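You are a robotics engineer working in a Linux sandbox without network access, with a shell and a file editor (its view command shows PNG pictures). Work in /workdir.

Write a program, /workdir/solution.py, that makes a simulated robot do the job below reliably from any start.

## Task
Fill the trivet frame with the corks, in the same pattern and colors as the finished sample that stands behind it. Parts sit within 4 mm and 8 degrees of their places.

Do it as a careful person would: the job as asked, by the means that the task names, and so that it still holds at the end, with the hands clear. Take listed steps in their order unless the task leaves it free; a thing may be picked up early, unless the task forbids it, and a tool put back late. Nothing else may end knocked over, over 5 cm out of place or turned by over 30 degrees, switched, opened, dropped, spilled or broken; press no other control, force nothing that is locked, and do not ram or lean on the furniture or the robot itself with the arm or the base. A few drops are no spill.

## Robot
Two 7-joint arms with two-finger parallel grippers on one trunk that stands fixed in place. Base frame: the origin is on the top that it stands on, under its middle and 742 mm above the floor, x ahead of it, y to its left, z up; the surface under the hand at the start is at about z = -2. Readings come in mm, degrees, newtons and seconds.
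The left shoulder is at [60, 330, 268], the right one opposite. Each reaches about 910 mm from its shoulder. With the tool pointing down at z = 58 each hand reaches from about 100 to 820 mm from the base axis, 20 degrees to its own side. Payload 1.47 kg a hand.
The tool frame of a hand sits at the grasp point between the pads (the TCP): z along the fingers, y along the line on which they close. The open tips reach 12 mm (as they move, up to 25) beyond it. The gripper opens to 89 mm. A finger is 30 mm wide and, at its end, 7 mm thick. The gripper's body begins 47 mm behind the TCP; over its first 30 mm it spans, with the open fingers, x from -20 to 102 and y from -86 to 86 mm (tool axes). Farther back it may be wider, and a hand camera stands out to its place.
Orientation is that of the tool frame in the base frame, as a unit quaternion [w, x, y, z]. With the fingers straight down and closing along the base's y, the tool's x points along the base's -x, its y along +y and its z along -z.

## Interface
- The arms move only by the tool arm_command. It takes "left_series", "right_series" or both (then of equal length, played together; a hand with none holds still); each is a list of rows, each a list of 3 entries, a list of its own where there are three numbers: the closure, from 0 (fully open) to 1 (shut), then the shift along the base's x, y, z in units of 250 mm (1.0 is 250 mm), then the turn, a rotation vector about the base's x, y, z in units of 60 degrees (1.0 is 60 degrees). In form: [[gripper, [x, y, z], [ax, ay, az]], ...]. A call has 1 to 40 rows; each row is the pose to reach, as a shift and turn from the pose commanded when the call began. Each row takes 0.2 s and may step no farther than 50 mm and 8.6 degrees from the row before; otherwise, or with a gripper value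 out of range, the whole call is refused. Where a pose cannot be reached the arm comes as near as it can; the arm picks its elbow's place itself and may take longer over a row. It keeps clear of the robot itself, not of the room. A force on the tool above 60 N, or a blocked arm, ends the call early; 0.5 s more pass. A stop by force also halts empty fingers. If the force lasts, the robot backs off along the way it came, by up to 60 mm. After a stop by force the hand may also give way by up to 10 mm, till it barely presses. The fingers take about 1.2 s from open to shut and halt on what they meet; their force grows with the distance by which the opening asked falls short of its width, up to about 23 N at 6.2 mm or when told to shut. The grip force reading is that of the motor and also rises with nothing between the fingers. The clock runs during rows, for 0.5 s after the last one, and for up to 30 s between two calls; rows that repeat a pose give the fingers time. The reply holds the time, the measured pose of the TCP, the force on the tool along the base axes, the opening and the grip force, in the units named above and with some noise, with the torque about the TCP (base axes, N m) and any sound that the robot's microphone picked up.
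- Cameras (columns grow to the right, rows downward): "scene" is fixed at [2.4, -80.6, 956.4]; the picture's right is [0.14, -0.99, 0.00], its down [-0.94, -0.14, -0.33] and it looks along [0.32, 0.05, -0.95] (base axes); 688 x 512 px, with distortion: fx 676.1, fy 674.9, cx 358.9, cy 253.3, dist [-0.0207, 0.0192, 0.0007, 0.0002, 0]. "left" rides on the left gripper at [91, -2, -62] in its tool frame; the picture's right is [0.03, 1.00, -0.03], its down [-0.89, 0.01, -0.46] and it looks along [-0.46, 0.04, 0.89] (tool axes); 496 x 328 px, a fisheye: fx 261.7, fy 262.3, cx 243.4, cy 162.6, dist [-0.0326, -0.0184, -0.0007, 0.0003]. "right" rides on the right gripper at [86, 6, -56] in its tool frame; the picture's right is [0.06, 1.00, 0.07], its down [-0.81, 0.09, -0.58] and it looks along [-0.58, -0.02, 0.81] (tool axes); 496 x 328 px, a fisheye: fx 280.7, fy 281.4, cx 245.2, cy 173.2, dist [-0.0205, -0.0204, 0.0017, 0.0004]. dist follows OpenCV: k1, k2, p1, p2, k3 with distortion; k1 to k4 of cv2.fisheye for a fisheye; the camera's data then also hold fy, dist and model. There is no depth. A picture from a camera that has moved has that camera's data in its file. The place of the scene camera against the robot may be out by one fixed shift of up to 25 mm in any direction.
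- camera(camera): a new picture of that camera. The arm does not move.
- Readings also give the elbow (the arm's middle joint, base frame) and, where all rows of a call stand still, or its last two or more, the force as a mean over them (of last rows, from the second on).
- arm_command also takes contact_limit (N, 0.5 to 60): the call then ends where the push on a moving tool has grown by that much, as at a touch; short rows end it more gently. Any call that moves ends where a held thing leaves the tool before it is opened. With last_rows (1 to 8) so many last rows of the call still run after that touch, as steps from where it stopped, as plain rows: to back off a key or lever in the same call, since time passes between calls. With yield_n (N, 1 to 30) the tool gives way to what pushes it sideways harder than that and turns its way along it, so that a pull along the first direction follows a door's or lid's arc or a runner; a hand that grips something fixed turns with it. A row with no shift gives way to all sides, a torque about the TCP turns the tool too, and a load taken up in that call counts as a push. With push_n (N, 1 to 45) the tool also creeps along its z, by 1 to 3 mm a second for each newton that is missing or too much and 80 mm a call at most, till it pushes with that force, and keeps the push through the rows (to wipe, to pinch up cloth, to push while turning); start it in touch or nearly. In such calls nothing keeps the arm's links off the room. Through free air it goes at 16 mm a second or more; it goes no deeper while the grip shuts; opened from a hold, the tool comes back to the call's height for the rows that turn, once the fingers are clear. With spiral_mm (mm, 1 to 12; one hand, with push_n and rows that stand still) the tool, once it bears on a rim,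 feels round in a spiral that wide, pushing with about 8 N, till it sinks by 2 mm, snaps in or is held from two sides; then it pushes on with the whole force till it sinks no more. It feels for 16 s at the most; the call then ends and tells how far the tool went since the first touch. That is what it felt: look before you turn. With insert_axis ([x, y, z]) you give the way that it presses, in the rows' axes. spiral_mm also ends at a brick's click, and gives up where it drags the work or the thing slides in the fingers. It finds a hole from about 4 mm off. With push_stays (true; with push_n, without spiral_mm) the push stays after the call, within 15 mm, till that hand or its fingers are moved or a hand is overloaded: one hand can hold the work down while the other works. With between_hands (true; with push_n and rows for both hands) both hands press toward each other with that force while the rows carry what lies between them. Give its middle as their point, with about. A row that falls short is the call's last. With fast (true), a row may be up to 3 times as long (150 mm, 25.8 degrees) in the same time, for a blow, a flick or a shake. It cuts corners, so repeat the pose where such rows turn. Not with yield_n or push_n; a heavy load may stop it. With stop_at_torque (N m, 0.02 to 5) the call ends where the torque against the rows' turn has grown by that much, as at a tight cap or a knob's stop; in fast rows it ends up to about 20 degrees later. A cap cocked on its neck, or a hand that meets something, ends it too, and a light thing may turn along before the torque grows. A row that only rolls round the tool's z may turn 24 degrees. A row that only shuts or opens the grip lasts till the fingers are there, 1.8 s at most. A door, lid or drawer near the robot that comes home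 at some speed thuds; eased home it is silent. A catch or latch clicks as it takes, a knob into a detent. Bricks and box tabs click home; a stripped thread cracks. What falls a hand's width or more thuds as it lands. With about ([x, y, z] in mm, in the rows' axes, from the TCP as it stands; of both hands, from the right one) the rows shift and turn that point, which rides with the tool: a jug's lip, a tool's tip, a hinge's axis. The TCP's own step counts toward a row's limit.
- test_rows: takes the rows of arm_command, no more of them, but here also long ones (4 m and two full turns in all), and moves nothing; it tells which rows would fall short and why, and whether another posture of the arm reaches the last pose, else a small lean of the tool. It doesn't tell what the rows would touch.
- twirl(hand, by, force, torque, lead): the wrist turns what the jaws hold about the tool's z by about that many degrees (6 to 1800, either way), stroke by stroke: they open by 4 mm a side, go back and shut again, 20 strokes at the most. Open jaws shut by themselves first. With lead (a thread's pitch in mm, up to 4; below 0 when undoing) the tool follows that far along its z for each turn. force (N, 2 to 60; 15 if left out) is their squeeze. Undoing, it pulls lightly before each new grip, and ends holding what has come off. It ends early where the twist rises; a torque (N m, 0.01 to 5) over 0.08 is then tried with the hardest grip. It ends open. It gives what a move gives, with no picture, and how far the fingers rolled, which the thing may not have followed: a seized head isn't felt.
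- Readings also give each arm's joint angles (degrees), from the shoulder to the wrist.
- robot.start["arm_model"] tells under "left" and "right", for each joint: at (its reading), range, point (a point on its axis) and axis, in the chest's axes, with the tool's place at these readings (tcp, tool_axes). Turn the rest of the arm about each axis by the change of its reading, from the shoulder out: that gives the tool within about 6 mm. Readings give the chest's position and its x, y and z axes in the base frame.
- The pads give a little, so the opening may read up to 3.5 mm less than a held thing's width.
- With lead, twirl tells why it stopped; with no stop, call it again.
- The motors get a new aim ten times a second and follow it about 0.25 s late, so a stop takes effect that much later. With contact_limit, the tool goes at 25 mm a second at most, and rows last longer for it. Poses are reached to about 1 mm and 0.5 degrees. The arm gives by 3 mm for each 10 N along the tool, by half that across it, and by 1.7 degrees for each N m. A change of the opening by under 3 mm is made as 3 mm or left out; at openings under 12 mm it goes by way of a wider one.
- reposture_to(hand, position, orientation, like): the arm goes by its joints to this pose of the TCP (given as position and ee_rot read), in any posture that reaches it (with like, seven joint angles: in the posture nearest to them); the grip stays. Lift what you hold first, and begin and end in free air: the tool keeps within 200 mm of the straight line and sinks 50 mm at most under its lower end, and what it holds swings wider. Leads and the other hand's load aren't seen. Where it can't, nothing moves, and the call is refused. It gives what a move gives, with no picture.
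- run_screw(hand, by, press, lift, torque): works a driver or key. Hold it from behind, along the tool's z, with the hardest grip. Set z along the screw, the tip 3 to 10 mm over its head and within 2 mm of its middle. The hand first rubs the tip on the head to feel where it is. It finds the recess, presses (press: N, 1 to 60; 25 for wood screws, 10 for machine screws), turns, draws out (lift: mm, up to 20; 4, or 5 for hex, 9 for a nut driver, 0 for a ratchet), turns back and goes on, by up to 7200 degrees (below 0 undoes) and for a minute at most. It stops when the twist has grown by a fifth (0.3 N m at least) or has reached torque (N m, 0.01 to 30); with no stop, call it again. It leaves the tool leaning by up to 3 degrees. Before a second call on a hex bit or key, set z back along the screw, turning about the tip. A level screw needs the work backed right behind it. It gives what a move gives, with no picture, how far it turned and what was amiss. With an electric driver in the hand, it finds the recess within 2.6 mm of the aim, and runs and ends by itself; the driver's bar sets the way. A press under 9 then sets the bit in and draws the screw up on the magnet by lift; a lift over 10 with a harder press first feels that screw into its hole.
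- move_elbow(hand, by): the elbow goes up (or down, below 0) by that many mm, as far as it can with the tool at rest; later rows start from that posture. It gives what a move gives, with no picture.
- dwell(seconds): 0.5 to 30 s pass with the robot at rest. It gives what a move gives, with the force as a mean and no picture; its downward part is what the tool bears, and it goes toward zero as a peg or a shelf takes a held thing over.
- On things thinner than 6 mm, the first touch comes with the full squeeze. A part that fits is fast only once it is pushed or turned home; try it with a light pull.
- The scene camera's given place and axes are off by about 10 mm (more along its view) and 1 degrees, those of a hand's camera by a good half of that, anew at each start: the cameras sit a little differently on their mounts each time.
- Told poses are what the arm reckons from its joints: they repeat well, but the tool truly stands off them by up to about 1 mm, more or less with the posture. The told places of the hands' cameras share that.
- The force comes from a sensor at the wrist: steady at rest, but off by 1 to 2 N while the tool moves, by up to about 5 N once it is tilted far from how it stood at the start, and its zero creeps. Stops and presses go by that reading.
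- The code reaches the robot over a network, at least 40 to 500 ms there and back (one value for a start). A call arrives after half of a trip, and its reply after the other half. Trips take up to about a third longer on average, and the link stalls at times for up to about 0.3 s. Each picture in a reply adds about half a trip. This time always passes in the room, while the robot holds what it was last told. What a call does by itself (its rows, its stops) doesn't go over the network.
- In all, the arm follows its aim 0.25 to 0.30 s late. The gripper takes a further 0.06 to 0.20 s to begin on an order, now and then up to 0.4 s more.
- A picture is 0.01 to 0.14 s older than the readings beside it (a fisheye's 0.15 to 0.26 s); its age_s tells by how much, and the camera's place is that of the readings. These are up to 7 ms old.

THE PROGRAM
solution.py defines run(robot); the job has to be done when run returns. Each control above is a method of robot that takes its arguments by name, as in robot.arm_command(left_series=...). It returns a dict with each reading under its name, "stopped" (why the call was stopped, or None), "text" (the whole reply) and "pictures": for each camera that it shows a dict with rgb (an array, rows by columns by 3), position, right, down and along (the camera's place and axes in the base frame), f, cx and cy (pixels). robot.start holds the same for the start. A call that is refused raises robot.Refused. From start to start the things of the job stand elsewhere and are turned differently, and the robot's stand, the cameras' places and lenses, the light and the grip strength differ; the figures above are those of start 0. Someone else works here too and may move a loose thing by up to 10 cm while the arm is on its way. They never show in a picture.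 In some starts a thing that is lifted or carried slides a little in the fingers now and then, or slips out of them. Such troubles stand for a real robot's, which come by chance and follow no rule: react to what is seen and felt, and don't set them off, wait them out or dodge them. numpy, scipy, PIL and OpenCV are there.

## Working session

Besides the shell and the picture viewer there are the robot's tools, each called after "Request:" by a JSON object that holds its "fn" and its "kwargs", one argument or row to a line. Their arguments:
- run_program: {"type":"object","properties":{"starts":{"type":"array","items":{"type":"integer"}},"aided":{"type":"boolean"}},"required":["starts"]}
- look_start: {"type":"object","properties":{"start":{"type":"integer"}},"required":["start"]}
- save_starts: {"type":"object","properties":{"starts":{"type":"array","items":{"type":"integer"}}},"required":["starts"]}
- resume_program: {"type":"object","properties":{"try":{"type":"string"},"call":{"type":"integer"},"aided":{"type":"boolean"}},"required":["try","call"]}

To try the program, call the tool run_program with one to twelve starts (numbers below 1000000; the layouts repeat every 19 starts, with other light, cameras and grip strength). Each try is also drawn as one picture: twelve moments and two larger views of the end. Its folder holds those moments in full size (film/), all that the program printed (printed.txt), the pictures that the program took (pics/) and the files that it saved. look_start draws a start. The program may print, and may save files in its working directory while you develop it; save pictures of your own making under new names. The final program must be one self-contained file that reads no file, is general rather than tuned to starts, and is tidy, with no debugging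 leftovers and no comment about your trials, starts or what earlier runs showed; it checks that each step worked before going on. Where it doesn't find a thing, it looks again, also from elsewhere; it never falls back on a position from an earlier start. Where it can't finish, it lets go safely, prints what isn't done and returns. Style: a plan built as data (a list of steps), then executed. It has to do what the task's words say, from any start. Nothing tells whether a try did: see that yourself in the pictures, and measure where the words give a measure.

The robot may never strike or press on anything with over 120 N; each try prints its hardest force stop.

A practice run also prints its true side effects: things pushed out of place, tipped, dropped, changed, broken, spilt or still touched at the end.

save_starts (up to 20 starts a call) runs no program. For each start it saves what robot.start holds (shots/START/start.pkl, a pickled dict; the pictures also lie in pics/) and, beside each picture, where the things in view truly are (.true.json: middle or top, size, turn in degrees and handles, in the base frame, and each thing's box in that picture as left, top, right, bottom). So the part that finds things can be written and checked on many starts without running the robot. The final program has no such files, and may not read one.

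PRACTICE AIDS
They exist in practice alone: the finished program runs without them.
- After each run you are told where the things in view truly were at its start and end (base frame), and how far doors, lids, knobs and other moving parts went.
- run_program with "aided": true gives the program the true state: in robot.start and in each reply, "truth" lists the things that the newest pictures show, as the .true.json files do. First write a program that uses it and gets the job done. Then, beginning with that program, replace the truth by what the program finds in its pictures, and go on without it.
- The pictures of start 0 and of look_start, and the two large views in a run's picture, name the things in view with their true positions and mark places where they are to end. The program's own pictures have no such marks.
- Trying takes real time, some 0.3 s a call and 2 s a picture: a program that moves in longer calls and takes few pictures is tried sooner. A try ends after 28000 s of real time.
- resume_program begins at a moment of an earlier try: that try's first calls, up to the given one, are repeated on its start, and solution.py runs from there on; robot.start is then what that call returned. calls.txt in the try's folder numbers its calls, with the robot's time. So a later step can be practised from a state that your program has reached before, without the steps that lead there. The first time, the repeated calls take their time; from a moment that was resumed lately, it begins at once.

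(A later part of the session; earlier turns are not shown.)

View /workdir/runs/002_start9/pics/000_scene.png

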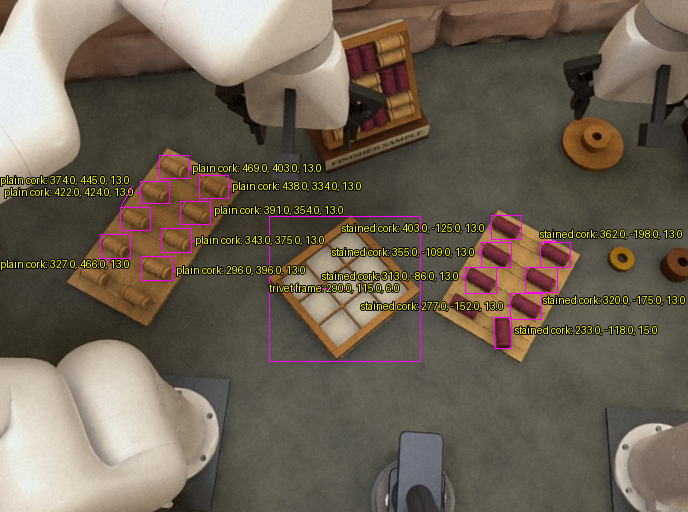

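```bash
cd /workdir; python3 -c "
from PIL import Image, ImageDraw
im=Image.new('RGB',(496*4,328*5))
for s in range(19):
    a=Image.open(f'shots/{s}/pics/000_left.png').convert('RGB'); ImageDraw.Draw(a).text((5,5),str(s),fill=(0,255,0))
    im.paste(a,(496*(s%4),328*(s//4)))
im.paste(Image.open('shots/18/pics/000_scene.png').resize((440,328)),(496*3,328*4))
im.save('/tmp/m0.png')
a=Image.open('shots/16/pics/000_scene.png').crop((120,0,688,430)).resize((568*3,430*3),Image.LANCZOS).save('/tmp/m1.png')
"
python3 -c "
import pickle,numpy as np
from scipy.spatial.transform import Rotation as R
np.set_printoptions(precision=2,suppress=True,linewidth=200)
for s in range(19):
    d=pickle.load(open(f'/workdir/shots/{s}/start.pkl','rb'))
    for h in ['left','right']:
        p=d['pictures'][h]; Rm=R.from_quat(d[h+'_ee_rot'],scalar_first=True).as_matrix()
        print(s,h[0],Rm.T@(p['position']-d[h+'_position']),Rm.T@p['along'],p['f'],p['model'],d[h+'_joint angles'])
"
```

```text
0 l [ 90.57  -2.08 -60.68] [-0.46  0.04  0.89] 261.7 fisheye [27.0, 6.3, 11.7, 92.9, -1.4, 80.8, -141.2]
0 r [ 86.7   5.6 -56.3] [-0.58 -0.02  0.81] 280.7 fisheye [78.4, -48.0, -48.3, 119.9, -33.9, 95.4, -142.0]
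1 l [ 86.52   4.41 -57.34] [-0.45  0.05  0.89] 278.6 fisheye [69.7, -33.9, -39.7, 122.7, -20.9, 85.1, -143.0]
1 r [ 88.32   0.7  -58.32] [-0.51  0.05  0.86] 248.3 fisheye [34.2, -6.4, -5.1, 117.9, -0.6, 68.5, -150.7]
2 l [ 91.2  -5.2 -58.8] [-0.49 -0.05  0.87] 280.6 fisheye [43.6, -12.7, -4.6, 111.8, -1.1, 80.9, -140.8]
2 r [ 92.4   -2.28 -60.7 ] [-0.47 -0.02  0.88] 280.2 fisheye [88.8, -41.0, -50.0, 120.2, -30.2, 89.1, -132.6]
3 l [ 88.98  -1.3  -57.68] [-0.54  0.01  0.84] 269.4 fisheye [27.9, 8.8, 12.7, 97.1, -2.1, 74.3, -139.0]
3 r [ 91.5    2.28 -60.3 ] [-0.44 -0.01  0.9 ] 278.1 fisheye [-51.9, -37.2, 23.1, 130.8, 13.8, 84.3, 145.5]
4 l [ 92.    -0.31 -56.5 ] [-0.47 -0.03  0.88] 262.5 fisheye [-79.0, -13.7, -0.8, 128.8, -0.2, 65.0, 100.4]
4 r [ 85.1   4.2 -57.9] [-0.57 -0.03  0.82] 278.4 fisheye [37.2, -6.1, 4.8, 115.4, 0.5, 70.7, -138.2]
5 l [ 90.4   0.2 -57.5] [-0.53 -0.06  0.85] 270.3 fisheye [33.4, -8.5, 7.0, 109.1, 1.1, 79.3, -139.9]
5 r [ 90.7    0.22 -56.2 ] [-0.55  0.05  0.83] 259.4 fisheye [82.5, -45.1, -48.9, 119.0, -32.3, 93.8, -138.7]
6 l [ 90.51  -5.56 -61.63] [-0.46 -0.04  0.89] 263.5 fisheye [27.9, 10.5, 14.2, 85.7, -2.6, 84.2, -137.9]
6 r [ 87.37  -6.29 -59.76] [-0.46  0.04  0.89] 247.7 fisheye [-71.6, -22.8, 43.4, 130.5, 16.8, 67.3, 142.9]
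7 l [ 85.69   2.16 -57.4 ] [-0.47 -0.01  0.88] 278.3 fisheye [24.5, 0.2, 8.9, 111.5, -0.1, 68.4, -146.5]
7 r [ 93.79   3.17 -57.71] [-0.55  0.05  0.83] 260.1 fisheye [63.7, -35.9, -35.4, 122.2, -19.9, 88.5, -145.8]
8 l [ 87.38   1.57 -56.97] [-0.5   0.06  0.86] 280.6 fisheye [73.6, -25.7, -46.4, 130.6, -19.7, 68.9, -142.4]
8 r [ 88.8   -0.48 -58.6 ] [-0.55 -0.03  0.83] 268.2 fisheye [61.4, -27.8, -23.5, 121.8, -10.8, 84.1, -138.5]
9 l [ 89.39  -4.08 -62.2 ] [-0.53  0.02  0.85] 265.1 fisheye [57.5, -28.9, -21.6, 127.4, -10.4, 80.0, -139.8]
9 r [ 89.9  -1.  -61.8] [-0.48  0.06  0.87] 282.0 fisheye [93.4, -35.6, -61.4, 121.9, -31.4, 78.9, -136.0]
10 l [ 89.39  -4.6  -57.08] [-0.45  0.02  0.89] 269.7 fisheye [48.5, -14.1, -22.4, 125.1, -5.8, 68.0, -151.2]
10 r [ 95.    1.7 -62.9] [-0.51 -0.02  0.86] 265.6 fisheye [65.5, -25.6, -38.5, 127.1, -16.3, 74.1, -145.6]
11 l [ 83.3  -5.9 -58. ] [-0.58 -0.05  0.81] 259.7 fisheye [24.9, 5.5, 13.3, 96.6, -1.3, 78.0, -141.6]
11 r [ 92.77   3.93 -59.46] [-0.58  0.04  0.82] 278.6 fisheye [-58.5, -27.8, 41.8, 129.4, 19.1, 72.8, 154.1]
12 l [ 88.6   3.9 -55.9] [-0.57  0.05  0.82] 271.0 fisheye [72.6, -24.3, -42.0, 119.9, -16.3, 79.1, -143.6]
12 r [ 87.39   2.66 -57.21] [-0.58  0.    0.82] 269.1 fisheye [46.9, -16.4, -9.1, 116.7, -2.6, 79.5, -141.4]
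13 l [ 88.6   0.  -61.2] [-0.53 -0.01  0.85] 258.5 fisheye [41.6, -7.3, -13.4, 123.4, -1.9, 63.7, -151.0]
13 r [ 95.21   3.51 -61.5 ] [-0.57 -0.04  0.82] 272.3 fisheye [64.5, -30.3, -38.2, 128.3, -18.7, 77.0, -145.3]
14 l [ 86.9   5.  -57.7] [-0.44  0.05  0.9 ] 281.4 fisheye [33.8, -6.5, -4.5, 114.5, -0.5, 72.0, -150.5]
14 r [ 94.1   -6.32 -60.29] [-0.49 -0.01  0.87] 262.2 fisheye [72.3, -44.9, -54.0, 129.2, -35.3, 82.8, -146.8]
15 l [ 88.91   1.48 -57.62] [-0.46 -0.01  0.89] 275.2 fisheye [40.9, 5.5, 9.4, 94.0, -0.8, 80.7, -129.6]
15 r [ 95.82  -3.82 -62.6 ] [-0.55  0.03  0.84] 270.8 fisheye [-71.4, -19.4, 44.3, 119.6, 13.9, 75.0, 147.4]
16 l [ 94.3  -5.5 -62.3] [-0.47 -0.02  0.88] 277.5 fisheye [64.6, -33.0, -26.3, 124.5, -14.0, 85.8, -136.9]
16 r [ 91.31   0.   -56.32] [-0.5  -0.05  0.86] 243.9 fisheye [65.5, -25.6, -37.3, 123.0, -15.5, 78.4, -145.8]
17 l [ 86.18   3.7  -59.27] [-0.51  0.02  0.86] 266.7 fisheye [-78.0, -15.3, -1.4, 118.7, -0.3, 76.6, 100.7]
17 r [ 92.19  -6.08 -57.  ] [-0.51  0.    0.86] 270.0 fisheye [23.0, 5.1, 13.9, 108.5, -1.3, 66.6, -142.6]
18 l [ 86.59   4.23 -61.37] [-0.58  0.    0.81] 277.0 fisheye [47.8, -32.0, -25.6, 124.6, -13.3, 84.8, -153.2]
18 r [ 90.6  -5.3 -60.9] [-0.55  0.04  0.84] 243.7 fisheye [35.4, -8.4, 5.1, 117.2, 0.8, 71.1, -139.8]
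```

View /tmp/m0.png

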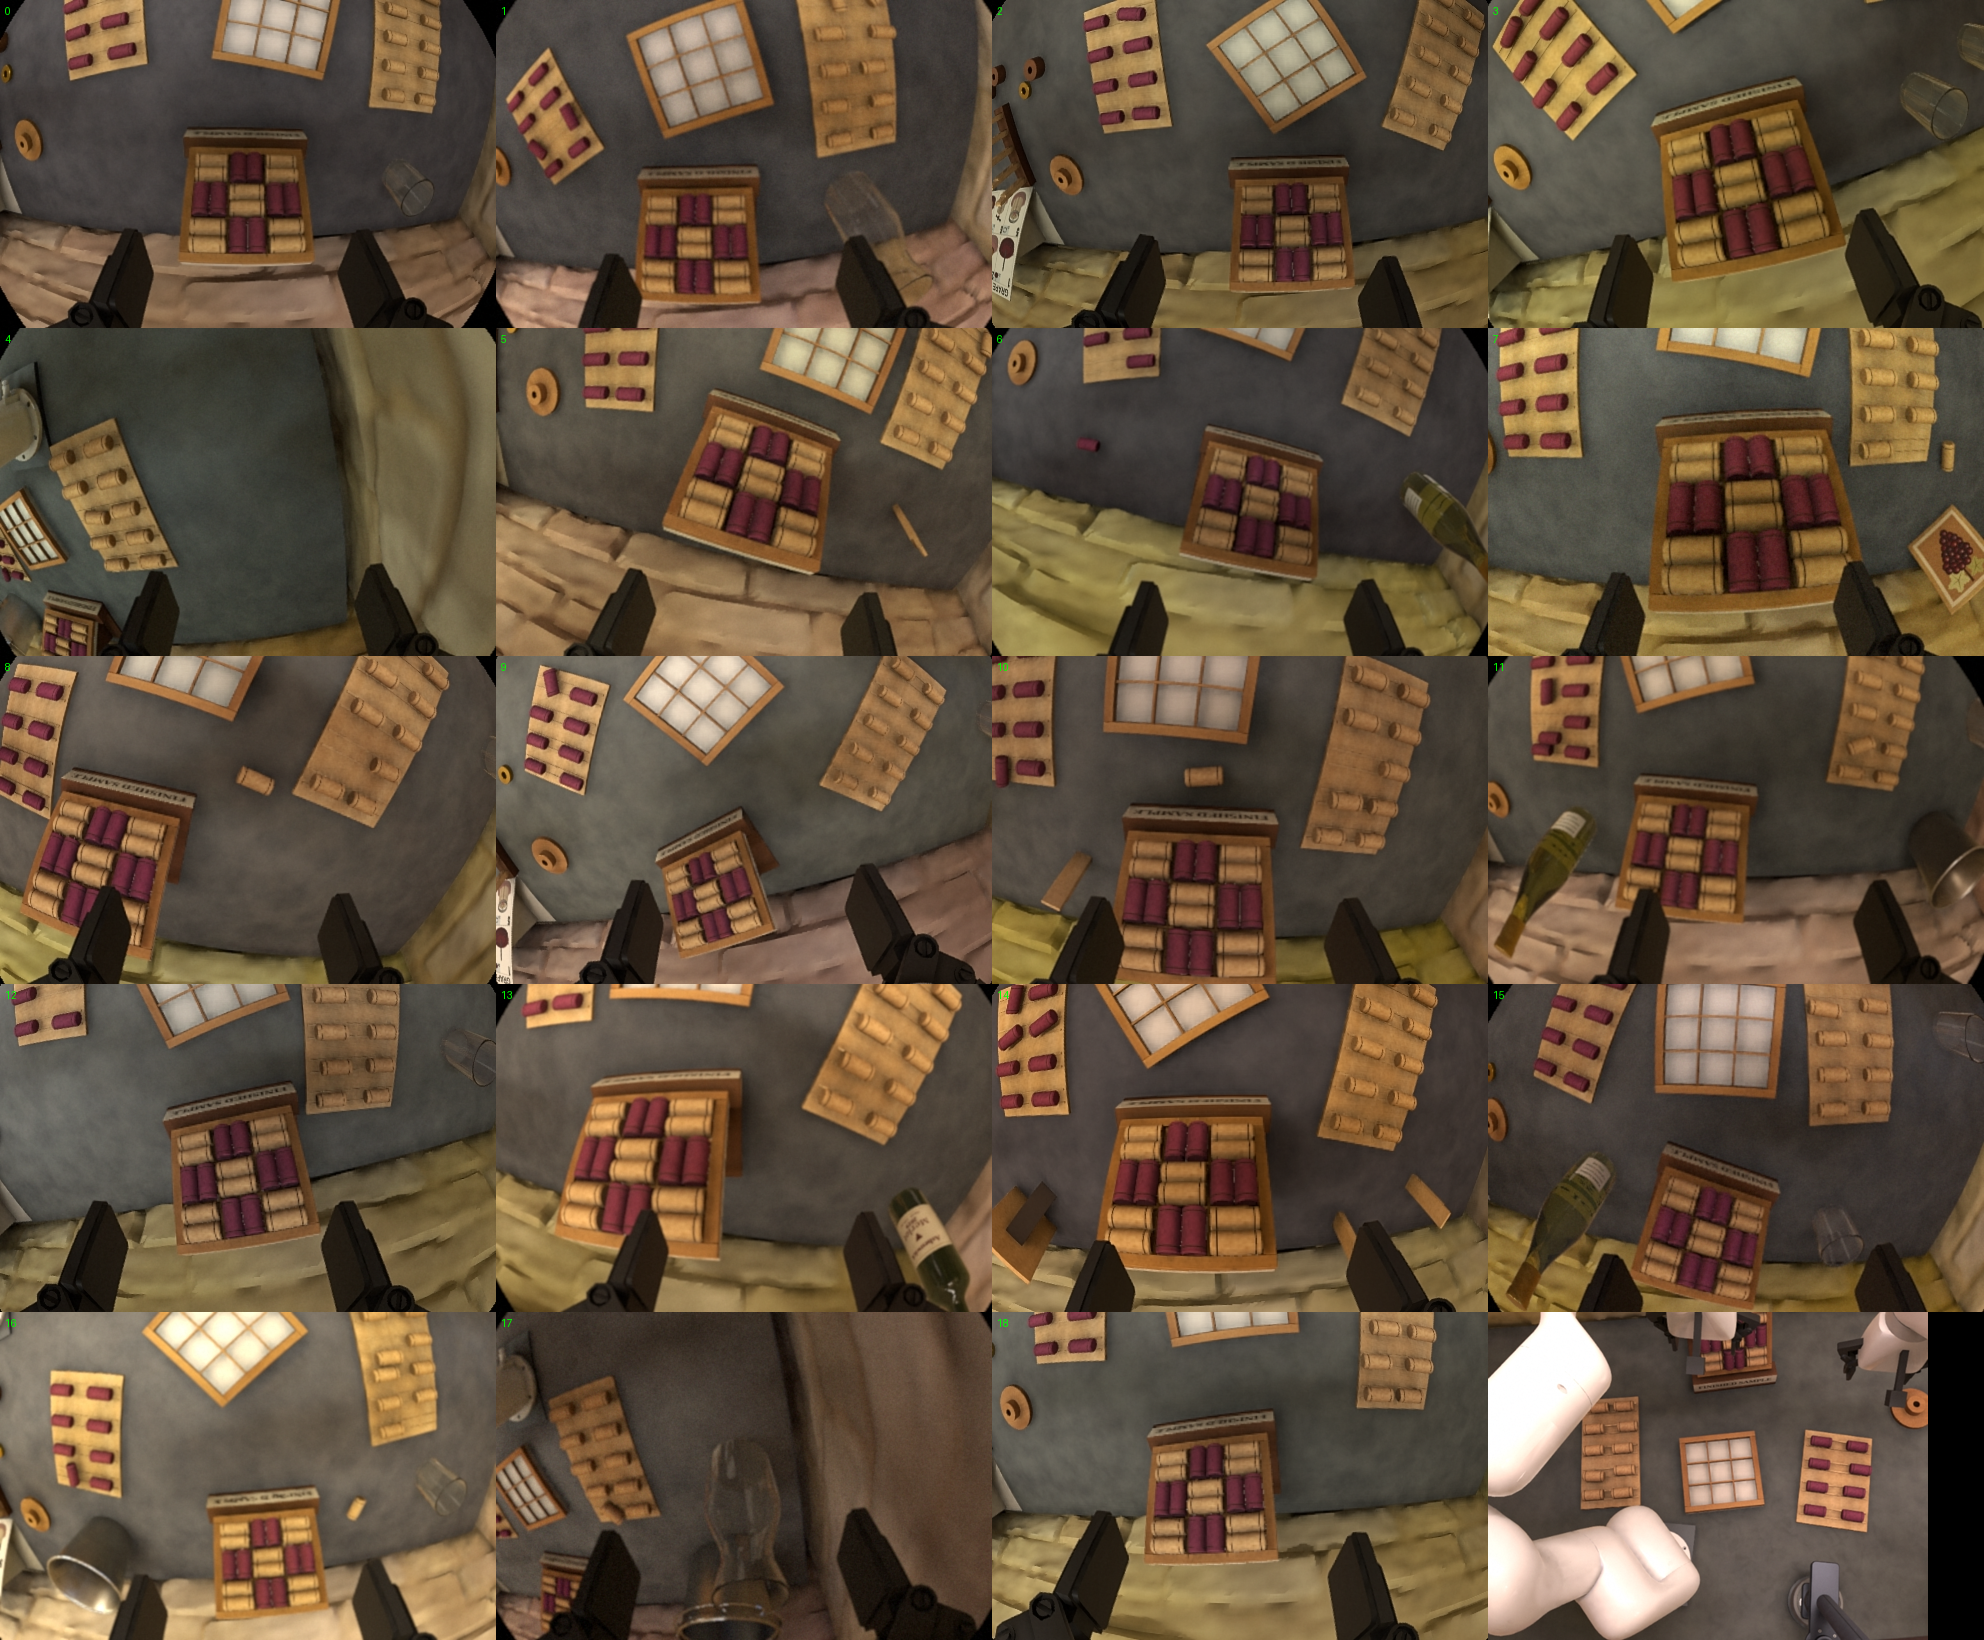

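View /tmp/m1.png

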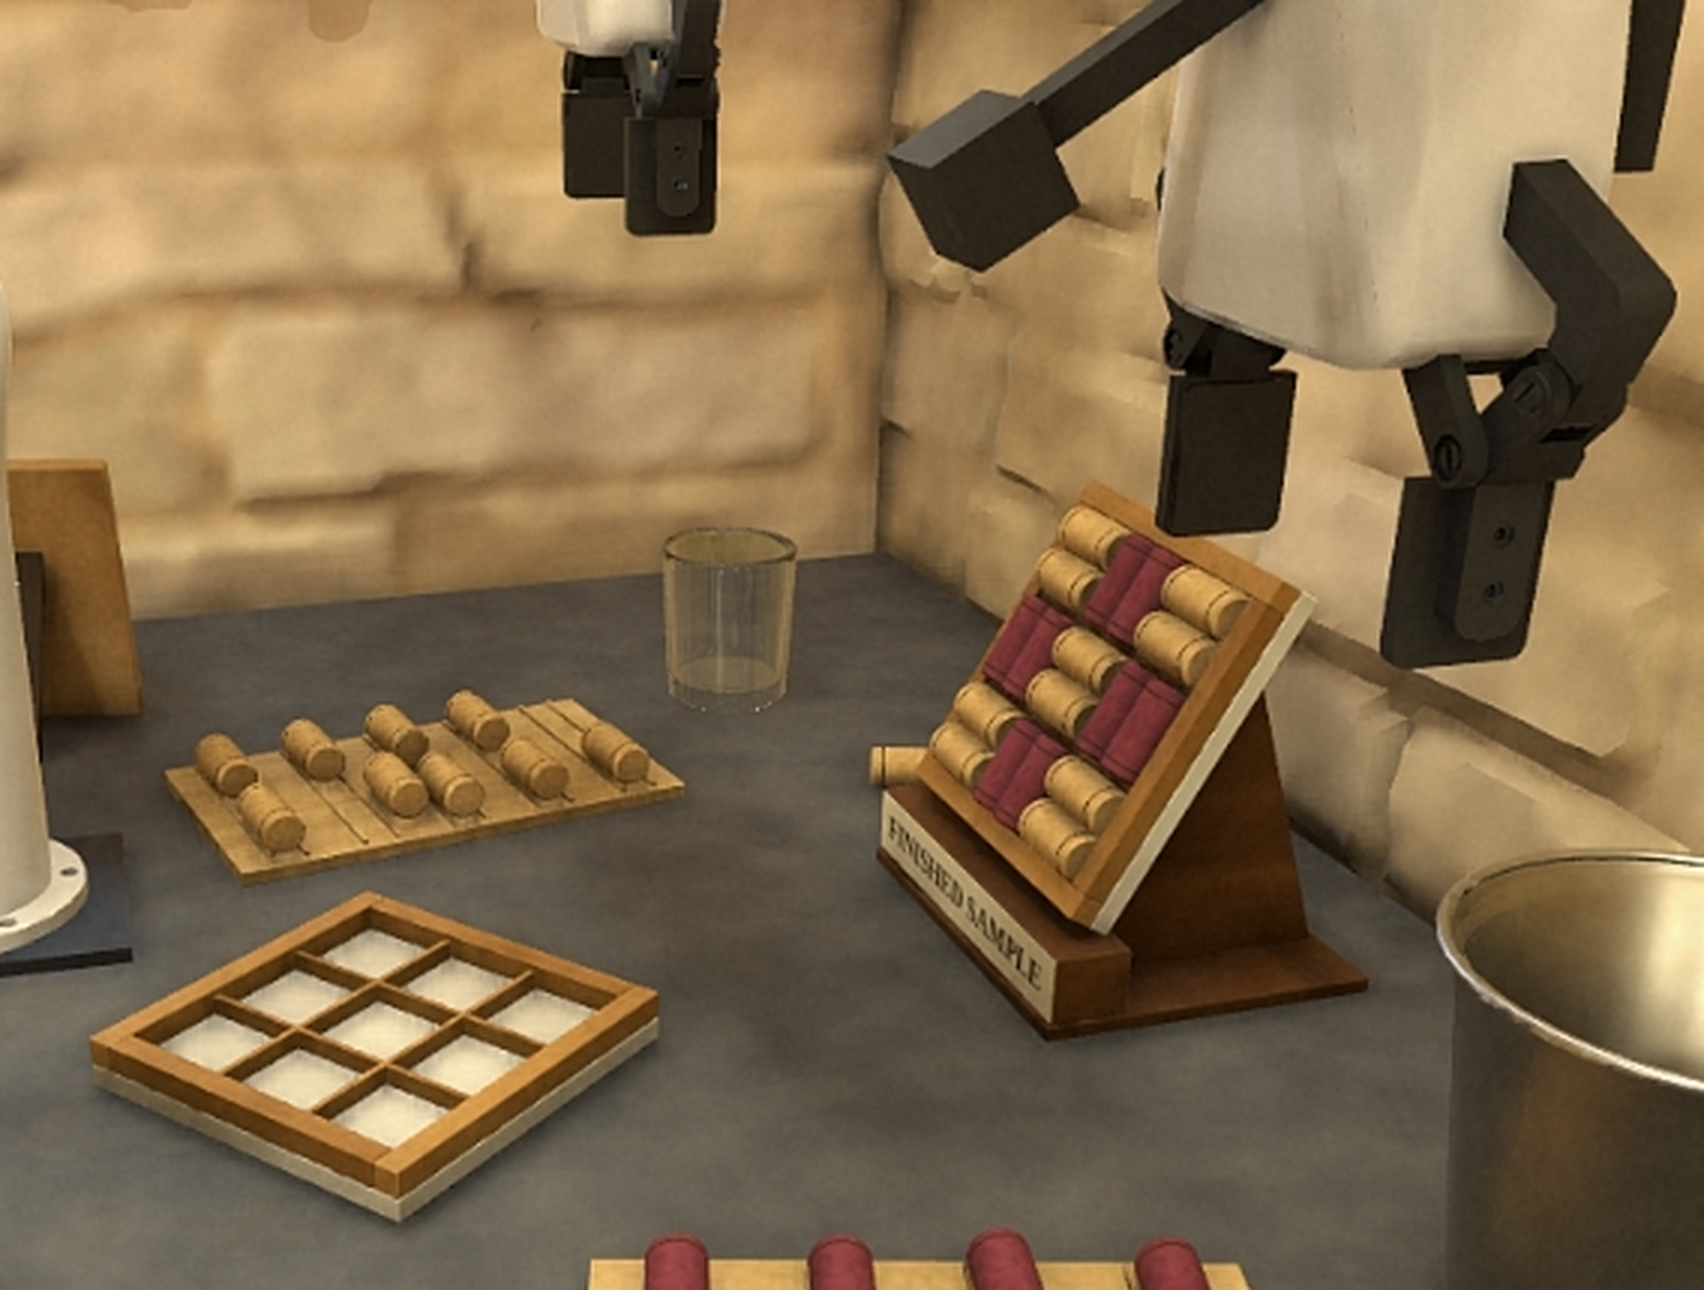

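```bash
mkdir -p /workdir/dev; cd /workdir; cat > dev/base.py <<'EOF'
import numpy as np, pickle, time
from scipy.spatial.transform import Rotation as Rot
def down(yaw, pitch=0.0, roll=0.0):
    return Rot.from_euler('z',yaw,degrees=True)*Rot.from_euler('x',180,degrees=True)*Rot.from_euler('y',pitch,degrees=True)*Rot.from_euler('x',roll,degrees=True)
class B:
    def __init__(s,robot):
        s.r=robot; s.st=dict(robot.start); s.g={'left':0.,'right':0.}; s.log=[]
    def pos(s,h): return np.array(s.st[h+'_position'])
    def rot(s,h): return Rot.from_quat(s.st[h+'_ee_rot'],scalar_first=True)
    def up(s,r): s.st.update(r); return r
    def move(s,h,p=None,R=None,w=None,step=40,hold=0,**kw):
        if w is not None: s.g[h]=float(np.clip(1-w/88.8,0,1))
        d=np.zeros(3) if p is None else np.array(p,float)-s.pos(h)
        rv=np.zeros(3) if R is None else (R*s.rot(h).inv()).as_rotvec(degrees=True)
        n=int(max(1,np.ceil(np.linalg.norm(d)/step),np.ceil(np.linalg.norm(rv)/8)))
        n=min(n,40-hold)
        rows=[[s.g[h],(d*k/n/250).tolist(),(rv*k/n/60).tolist()] for k in list(range(1,n+1))+[n]*hold]
        t=time.time()
        r=s.up(s.r.arm_command(**{h+'_series':rows},**kw))
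        print(h[0],'t',r['t'],'to',None if p is None else np.round(p,1),'at',r[h+'_position'],'rerr',None if R is None else np.round((R*s.rot(h).inv()).as_rotvec(degrees=True),2),'w',r[h+'_width'],r[h+'_gripper_force'],'F',r[h+'_contact_force'],'q',r[h+'_joint angles'],r['stopped'],list(r.get('pictures',{})),round(time.time()-t,1))
        return r
    def pic(s,c,tag):
        r=s.up(s.r.camera(camera=c)); s.log.append((tag,c,r['pictures'][c],{k:v for k,v in s.st.items() if k not in('pictures','text')})); return r
    def save(s): pickle.dump(s.log,open('log.pkl','wb'))
EOF
cat dev/base.py > solution.py; cat >> solution.py <<'EOF'
def run(robot):
    b=B(robot); T=robot.start['truth']
    if isinstance(T,dict): print(T.keys()); T=T.get('things',T)
    print(len(T),T[0])
    fr=[t for t in T if t['name']=='trivet frame'][0]
    c=np.array(fr['centre']); a=fr['yaw']+90; z0=fr['foot_top_z'][0]
    u=np.array([np.cos(np.radians(a)),np.sin(np.radians(a)),0]); v=np.array([-u[1],u[0],0])
    P=lambda x,y,z: np.array([c[0],c[1],z0+z])+x*u+y*v
    h='left'
    try:
        r=b.move(h,P(0,0,250),down(180+a)); print(r['text']); print(r.keys())
        r=b.pic(h,'f250'); print(r['text'])
        b.move(h,P(0,0,140),down(180+a)); b.pic(h,'f140')
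        b.move(h,P(0,0,75),down(180+a),w=44); b.pic(h,'f75')
        b.move(h,P(0,0,140),down(270+a)); b.pic(h,'f140b')
        b.move(h,P(0,0,75),down(270+a)); b.pic(h,'f75b')
        b.move(h,P(0,0,140),down(a)); b.pic(h,'f140c')
        b.move(h,P(0,0,75),down(a)); b.pic(h,'f75c')
        b.move(h,P(-50,0,90),down(a,30),w=88); b.pic(h,'ftilt')
        b.move(h,P(-50,0,90),down(a,-10),w=88); b.pic(h,'ftilt2')
        for w in [88,60,44,22,0]:
            b.move(h,P(-125,0,40),down(a),w=w,hold=6)
            print('TABLE',w); r=b.move(h,P(-125,0,0),down(a),step=1.5,contact_limit=2)
            if w==88: print(r['text'])
            b.move(h,None,None,hold=2)
            b.move(h,P(-125,0,40),down(a))
        b.move(h,P(-125,0,60),down(a))
        for nm,x,y in [('rim',-77,0),('floor',0,0),('div',-24,0)]:
            b.move(h,P(x,y,60),down(a),hold=2)
            print('TOUCH',nm); b.move(h,P(x,y,20),down(a),step=1.5,contact_limit=2)
            b.move(h,None,None,hold=2); b.pic(h,nm)
            b.move(h,P(x,y,60),down(a))
        b.move(h,P(0,0,150),down(a),w=88)
        ck=[t for t in T if t['name']=='plain cork']
        m=np.mean([t['centre'] for t in ck],0)
        b.move(h,[m[0]-70,m[1],200],down(0,30)); b.pic(h,'b200t')
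        b.move(h,[m[0]-70,m[1],130],down(0,30)); b.pic(h,'b130t')
        k=ck[4]; p=np.array(k['centre']); ky=(k['yaw']%180)-90
        b.move(h,p+[0,0,130],down(ky)); b.pic(h,'k130')
        b.move(h,p+[0,0,60],down(ky),w=60,hold=3); b.pic(h,'k60')
        b.move(h,p+[0,0,23],down(ky),step=10); b.pic(h,'k23')
        b.move(h,w=38); b.pic(h,'kgrip')
        b.move(h,p+[0,0,90],down(ky)); b.pic(h,'kup')
        b.move(h,P(-11,0,90),down(a)); b.pic(h,'over90')
        b.move(h,P(-11,0,66),down(a)); b.move(h,P(-11,0,66),down(a)); b.pic(h,'over66')
        b.move(h,P(-11,0,40),down(a),step=1.5,contact_limit=2); b.pic(h,'in')
        b.move(h,w=48); b.pic(h,'rel')
        b.move(h,P(-11,0,90),down(a)); r=b.pic(h,'after'); print(r['truth'])
    finally: b.save()
EOF
```

```text
(no output)
```

Request:
{"fn": "run_program", "kwargs": {
  "starts": [0],
  "aided": true
}}

```text
start 0: the program ran to its end; ended at 96 s after 80 calls; force stops 0; side effects: open red is still touched; pressed on back wall with the arm or base; picture: runs/003_start0/film.png
truly, at the start (base frame, mm): trivet frame middle [339.0, 68.0, 10.0], turned -99.0 degrees; plain cork middle [442.0, 274.0, 17.0], turned 91.0 degrees; plain cork middle [439.0, 350.0, 17.0], turned 92.0 degrees; stained cork middle [394.0, -246.0, 17.0], turned 92.0 degrees; stained cork middle [387.0, -164.0, 17.0], turned 94.0 degrees; plain cork middle [393.0, 266.0, 17.0], turned 92.0 degrees; plain cork middle [390.0, 349.0, 17.0], turned 92.0 degrees; stained cork middle [342.0, -250.0, 17.0], turned 94.0 degrees; stained cork middle [336.0, -177.0, 17.0], turned 92.0 degrees; plain cork middle [343.0, 265.0, 17.0], turned 92.0 degrees; plain cork middle [340.0, 347.0, 17.0], turned 92.0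 degrees; stained cork middle [290.0, -256.0, 17.0], turned 96.0 degrees; stained cork middle [284.0, -172.0, 17.0], turned 94.0 degrees; plain cork middle [293.0, 263.0, 17.0], turned 92.0 degrees; plain cork middle [290.0, 345.0, 17.0], turned 92.0 degrees; stained cork middle [238.0, -258.0, 17.0], turned 93.0 degrees
truly, at the end (base frame, mm): trivet frame middle [339.0, 68.0, 10.0], turned -99.0 degrees; plain cork middle [442.0, 274.0, 17.0], turned 91.0 degrees; plain cork middle [439.0, 350.0, 17.0], turned 92.0 degrees; stained cork middle [394.0, -246.0, 17.0], turned 92.0 degrees; stained cork middle [387.0, -164.0, 17.0], turned 94.0 degrees; plain cork middle [393.0, 266.0, 17.0], turned 92.0 degrees; plain cork middle [390.0, 349.0, 17.0], turned 92.0 degrees; stained cork middle [342.0, -250.0, 17.0], turned 94.0 degrees; stained cork middle [336.0, -177.0, 17.0], turned 92.0 degrees; plain cork middle [343.0, 265.0, 17.0], turned 92.0 degrees; plain cork middle [340.0, 347.0, 17.0], turned 92.0 degrees; stained cork middle [290.0, -256.0, 17.0], turned 96.0 degrees; stained cork middle [284.0, -172.0, 17.0], turned 94.0 degrees; plain cork middle [293.0, 263.0, 17.0], turned 92.0 degrees; plain cork middle [290.0, 345.0, 17.0], turned 92.0 degrees; stained cork middle [238.0, -258.0, 17.0], turned 93.0 degrees
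asured one [] 0.6
l t 95.5 to [328.1  69.7  88. ] at [316.5, 304.7, 178.8] rerr [  1.92  24.33 -11.29] w 47.9 0.1 F [0.2, 0.7, 0.2] q [63.6, -99.9, -46.7, 174.0, -68.5, 91.3, 58.8] stopped in row 2 (left hand): the arm was blocked (forearm on something outside); the commanded pose is now the measured one [] 0.6
[{'name': 'trivet frame', 'centre': [339.0, 68.0, 10.0], 'size': [164.0, 164.0, 24.0], 'yaw': -99.0, 'tilt': 0, 'foot_top_z': [-2.0, 22.0]}, {'name': 'plain cork', 'centre': [442.0, 274.0, 17.0], 'size': [44.0, 21.0, 21.0], 'yaw': 91.0, 'tilt': 0, 'foot_top_z': [6.0, 27.0]}, {'name': 'plain cork', 'centre': [439.0, 350.0, 17.0], 'size': [44.0, 21.0, 21.0], 'yaw': 92.0, 'tilt': 0, 'foot_top_z': [6.0, 27.0]}, {'name': 'stained cork', 'centre': [394.0, -246.0, 17.0], 'size': [44.0, 21.0, 21.0], 'yaw': 92.0, 'tilt': 0, 'foot_top_z': [6.0, 28.0]}, {'name': 'stained cork', 'centre': [387.0, -164.0, 17.0], 'size': [44.0, 21.0, 21.0], 'yaw': 94.0, 'tilt': 0, 'foot_top_z': [6.0, 28.0]}, {'name': 'plain cork', 'centre': [393.0, 266.0, 17.0], 'size': [44.0, 21.0, 21.0], 'yaw': 92.0, 'tilt': 0, 'foot_top_z': [6.0, 27.0]}, {'name': 'plain cork', 'centre': [390.0, 349.0, 17.0], 'size': [44.0, 21.0, 21.0], 'yaw': 92.0, 'tilt': 0, 'foot_top_z': [6.0, 27.0]}, {'name': 'stained cork', 'centre': [342.0, -250.0, 17.0], 'size': [44.0, 21.0, 21.0], 'yaw': 94.0, 'tilt': 0, 'foot_top_z': [6.0, 28.0]}, {'name': 'stained cork', 'centre': [336.0, -177.0, 17.0], 'size': [44.0, 21.0, 21.0], 'yaw': 92.0, 'tilt': 0, 'foot_top_z': [6.0, 28.0]}, {'name': 'plain cork', 'centre': [343.0, 265.0, 17.0], 'size': [44.0, 21.0, 21.0], 'yaw': 92.0, 'tilt': 0, 'foot_top_z': [6.0, 27.0]}, {'name': 'plain cork', 'centre': [340.0, 347.0, 17.0], 'size': [44.0, 21.0, 21.0], 'yaw': 92.0, 'tilt': 0, 'foot_top_z':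 [6.0, 27.0]}, {'name': 'stained cork', 'centre': [290.0, -256.0, 17.0], 'size': [44.0, 21.0, 21.0], 'yaw': 96.0, 'tilt': 0, 'foot_top_z': [6.0, 28.0]}, {'name': 'stained cork', 'centre': [284.0, -172.0, 17.0], 'size': [44.0, 21.0, 21.0], 'yaw': 94.0, 'tilt': 0, 'foot_top_z': [6.0, 28.0]}, {'name': 'plain cork', 'centre': [293.0, 263.0, 17.0], 'size': [44.0, 21.0, 21.0], 'yaw': 92.0, 'tilt': 0, 'foot_top_z': [6.0, 27.0]}, {'name': 'plain cork', 'centre': [290.0, 345.0, 17.0], 'size': [44.0, 21.0, 21.0], 'yaw': 92.0, 'tilt': 0, 'foot_top_z': [6.0, 27.0]}, {'name': 'stained cork', 'centre': [238.0, -258.0, 17.0], 'size': [44.0, 21.0, 21.0], 'yaw': 93.0, 'tilt': 0, 'foot_top_z': [6.0, 28.0]}]
```

```bash
cd /workdir/runs/003_start0; ls; cut -c1-330 printed.txt | head -70; python3 -c "
from PIL import Image; print(Image.open('film.png').size)"; ls film
```

```text
calls.txt
film
film.png
log.pkl
pics
printed.txt
solution.py
16 {'name': 'trivet frame', 'centre': [339.0, 68.0, 10.0], 'size': [164.0, 164.0, 24.0], 'yaw': -99.0, 'tilt': 0, 'foot_top_z': [-2.0, 22.0]}
l t 1.4 to [339.  68. 248.] at [338.6, 68.1, 248.1] rerr [-0.09  0.35 -0.17] w 88.8 0.1 F [-0.1, -0.4, 0.0] q [29.2, -18.2, 12.7, 131.7, 4.1, 65.9, -149.1] None [] 0.6
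t: 1.4
left_position: [338.6, 68.1, 248.1]
left_ee_rot: [0.003, 0.077, 0.997, 0.001]
left_contact_force: [-0.1, -0.4, 0.0]
left_ft_torque: [0.05, -0.01, -0.01]
left_width: 88.8
left_gripper_force: 0.1
left_joint angles: [29.2, -18.2, 12.7, 131.7, 4.1, 65.9, -149.1]
left_elbow: [16.9, 340.8, 561.9]
right_position: [410.4, -309.8, 339.6]
right_ee_rot: [0.0, 0.0, 1.0, 0.0]
right_contact_force: [0.0, 0.1, -0.1]
right_ft_torque: [-0.01, 0.0, 0.0]
right_width: 88.8
right_gripper_force: 0.0
right_joint angles: [78.4, -48.0, -48.3, 119.9, -33.9, 95.4, -142.1]
right_elbow: [59.1, -527.9, 490.0]
left joints allow a turn about the tool's z of: [30.0, -360.0]
chest position: [0.1, 0.1, 267.8]
chest axes: [[1.0, 0.0, 0.0], [0.0, 1.0, 0.0], [0.0, 0.0, 1.0]]
dict_keys(['stopped', 'text', 't', 'left_position', 'left_ee_rot', 'left_contact_force', 'left_ft_torque', 'left_width', 'left_gripper_force', 'left_joint angles', 'left_elbow', 'right_position', 'right_ee_rot', 'right_contact_force', 'right_ft_torque', 'right_width', 'right_gripper_force', 'right_joint angles', 'right_elbow', "
taken
l t 3.6 to [339.  68. 138.] at [339.8, 67.3, 138.4] rerr [ 0.09 -0.35  0.18] w 88.8 0.0 F [-0.1, 0.1, 0.1] q [29.5, -9.1, 13.5, 142.4, 3.3, 46.6, -148.7] None [] 0.8
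l t 4.7 to [339.  68.  73.] at [339.3, 67.7, 72.4] rerr [-0.12 -0.11 -0.17] w 44.5 0.0 F [0.1, 0.2, -0.4] q [29.1, 0.1, 14.1, 146.1, -0.1, 34.0, -145.4] None [] 0.5
l t 7.9 to [339.  68. 138.] at [338.3, 68.1, 138.4] rerr [0.11 0.4  0.01] w 44.5 0.1 F [0.3, -0.2, -0.1] q [25.0, -9.9, 18.3, 143.2, 4.0, 46.0, -58.8] None [] 1.2
l t 9.0 to [339.  68.  73.] at [339.3, 67.6, 72.2] rerr [-0.35 -0.3   0.24] w 44.5 0.0 F [0.3, -0.2, 0.0] q [24.3, 0.2, 18.9, 145.9, -0.3, 34.4, -55.7] None [] 0.5
l t 13.0 to [339.  68. 138.] at [339.0, 68.7, 138.4] rerr [-0.21  0.25 -0.17] w 44.5 0.0 F [0.0, -0.4, 0.0] q [20.1, -10.0, 23.0, 142.9, 5.1, 46.4, 30.5] None [] 1.5
l t 14.2 to [339.  68.  73.] at [337.6, 68.8, 72.6] rerr [ 0.11 -0.12 -0.17] w 44.5 0.0 F [-0.1, -0.3, -0.1] q [19.3, -0.4, 23.9, 146.7, 0.6, 33.7, 33.9] None [] 0.4
l t 15.7 to [289.6  75.8  88. ] at [290.5, 75.6, 88.4] rerr [-0.28  0.13  0.06] w 88.5 0.1 F [-0.2, 0.6, 0.1] q [7.7, -25.1, 49.8, 169.7, -27.2, 7.6, 75.4] None [] 0.6
l t 17.6 to [289.6  75.8  88. ] at [289.1, 75.4, 88.6] rerr [ 0.68 -0.07  0.15] w 88.5 0.1 F [-0.2, -0.2, -0.2] q [34.0, -4.9, 10.9, 146.7, 10.0, 46.3, 28.1] None [] 0.7
l t 20.2 to [215.5  87.6  38. ] at [216.0, 87.8, 37.6] rerr [-0.59 -0.18 -0.28] w 88.5 0.0 F [0.1, -0.1, 0.1] q [39.0, -10.1, 20.3, 165.3, 8.1, 25.0, 43.0] None [] 0.9
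TABLE 88
l t 24.8 to [215.5  87.6  -2. ] at [215.7, 87.5, 11.1] rerr [-0.01 -0.11 -0.28] w 88.8 0.1 F [-0.2, -0.1, 0.7] q [37.2, -2.9, 21.0, 165.7, 4.0, 17.0, 45.7] stopped in row 20 (left hand): the force on the tool changed by as much as was asked; the commanded pose now lies on the row's line, as far along as the tool got [] 2.0
t: 24.8
left_position: [215.7, 87.5, 11.1]
left_ee_rot: [0.0, 0.997, -0.076, -0.001]
left_contact_force: [-0.2, -0.1, 0.7]
left_ft_torque: [0.02, -0.01, 0.0]
left_width: 88.8
left_gripper_force: 0.1
left_joint angles: [37.2, -2.9, 21.0, 165.7, 4.0, 17.0, 45.7]
left_elbow: [75.7, 294.0, 563.0]
right_position: [410.4, -309.8, 339.7]
right_ee_rot: [0.0, 0.0, 1.0, 0.0]
right_contact_force: [-0.1, -0.1, 0.2]
right_ft_torque: [0.02, -0.01, 0.0]
right_width: 88.8
right_gripper_force: 0.0
right_joint angles: [78.4, -48.0, -48.3, 119.9, -33.9, 95.4, -142.1]
right_elbow: [59.1, -527.9, 490.0]
left joints allow a turn about the tool's z of: [220.0, -130.0]
chest position: [0.1, 0.1, 267.8]
chest axes: [[1.0, 0.0, 0.0], [0.0, 1.0, 0.0], [0.0, 0.0, 1.0]]
stopped in row 20 (left hand): the force on the tool changed by as much as was asked; the commanded pose now lies on the row's line, as far along as the tool got
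l t 26.0 to None at [215.7, 87.5, 11.1] rerr None w 88.8 0.1 F [-0.2, 0.0, 0.4] q [37.2, -2.9, 21.0, 165.7, 4.0, 17.0, 45.7] None [] 0.5
l t 26.8 to [215.5  87.6  38. ] at [214.8, 88.4, 38.0] rerr [0.24 0.1  0.18] w 88.5 0.1 F [0.2, 0.1, -0.1] q [39.4, -10.8, 20.3, 166.1, 9.3, 24.1, 41.7] None [] 0.6
l t 28.8 to [215.5  87.6  38. ] at [216.3, 86.5, 38.1] rerr [-0.34  0.03 -0.17] w 60.5 0.1 F [-0.1, -0.1, 0.0] q [38.8, -10.1, 20.7, 165.2, 8.2, 24.7, 42.9] None [] 0.8
TABLE 60
l t 32.3 to [215.5  87.6  -2. ] at [216.2, 87.0, 19.7] rerr [-0.11  0.01 -0.17] w 60.5 0.2 F [0.2, -0.3, 0.5] q [37.3, -5.2, 21.4, 165.6, 5.5, 19.4, 44.7] stopped in row 14 (left hand): the force on the tool changed by as much as was asked; the commanded pose now lies on the row's line, as far along as the tool got [] 1.4
l t 33.5 to None at [216.2, 87.0, 19.7] rerr None w 60.8 0.2 F [0.4, -0.5, 0.5] q [37.4, -5.3, 21.4, 165.6, 5.5, 19.4, 44.7] None [] 0.8
l t 34.3 to [215.5  87.6  38. ] at [214.6, 87.9, 38.2] rerr [-0.11  0.12  0.29] w 60.5 0.0 F [0.1, 0.2, -0.3] q [38.9, -10.7, 20.9, 165.8, 8.9, 24.5, 42.0] None [] 0.4
l t 36.4 to [215.5  87.6  38. ] at [215.9, 88.2, 38.3] rerr [ 0.36  0.2  -0.05] w 43.7 0.1 F [0.1, -0.2, -0.1] q [39.0, -10.8, 20.6, 166.0, 9.5, 24.0, 41.7] None [] 0.8
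TABLE 44
l t 39.4 to [215.5  87.6  -2. ] at [216.1, 87.2, 22.5] rerr [ 0.36  0.2  -0.05] w 43.7 0.1 F [0.2, 0.0, 0.3] q [37.7, -6.3, 21.4, 166.0, 7.0, 19.6, 43.4] stopped in row 12 (left hand): the force on the tool changed by as much as was asked; the commanded pose now lies on the row's line, as far along as the tool got [] 1.2
l t 40.6 to None at [216.0, 87.2, 22.5] rerr None w 43.7 0.0 F [-0.2, -0.1, 0.0] q [37.7, -6.3, 21.4, 166.0, 7.1, 19.6, 43.4] None [] 0.8
l t 41.4 to [215.5  87.6  38. ] at [215.4, 88.3, 38.0] rerr [-0.03 -0.34 -0.17] w 43.7 0.1 F [-0.1, -0.4, 0.3] q [38.7, -10.5, 20.7, 165.6, 9.7, 24.8, 41.5] None [] 0.4
l t 43.5 to [215.5  87.6  38. ] at [215.3, 86.9, 38.5] rerr [-0.11  0.12  0.4 ] w 21.6 0.1 F [-0.1, -0.2, -0.5] q [38.6, -10.5, 21.2, 165.5, 8.8, 24.6, 42.1] None [] 0.8
TABLE 22
(1280, 1000)
00_0s.png
01_8s.png
02_20s.png
03_26s.png
04_32s.png
05_46s.png
06_53s.png
07_68s.png
08_74s.png
09_80s.png
10_91s.png
11_96s.png
```

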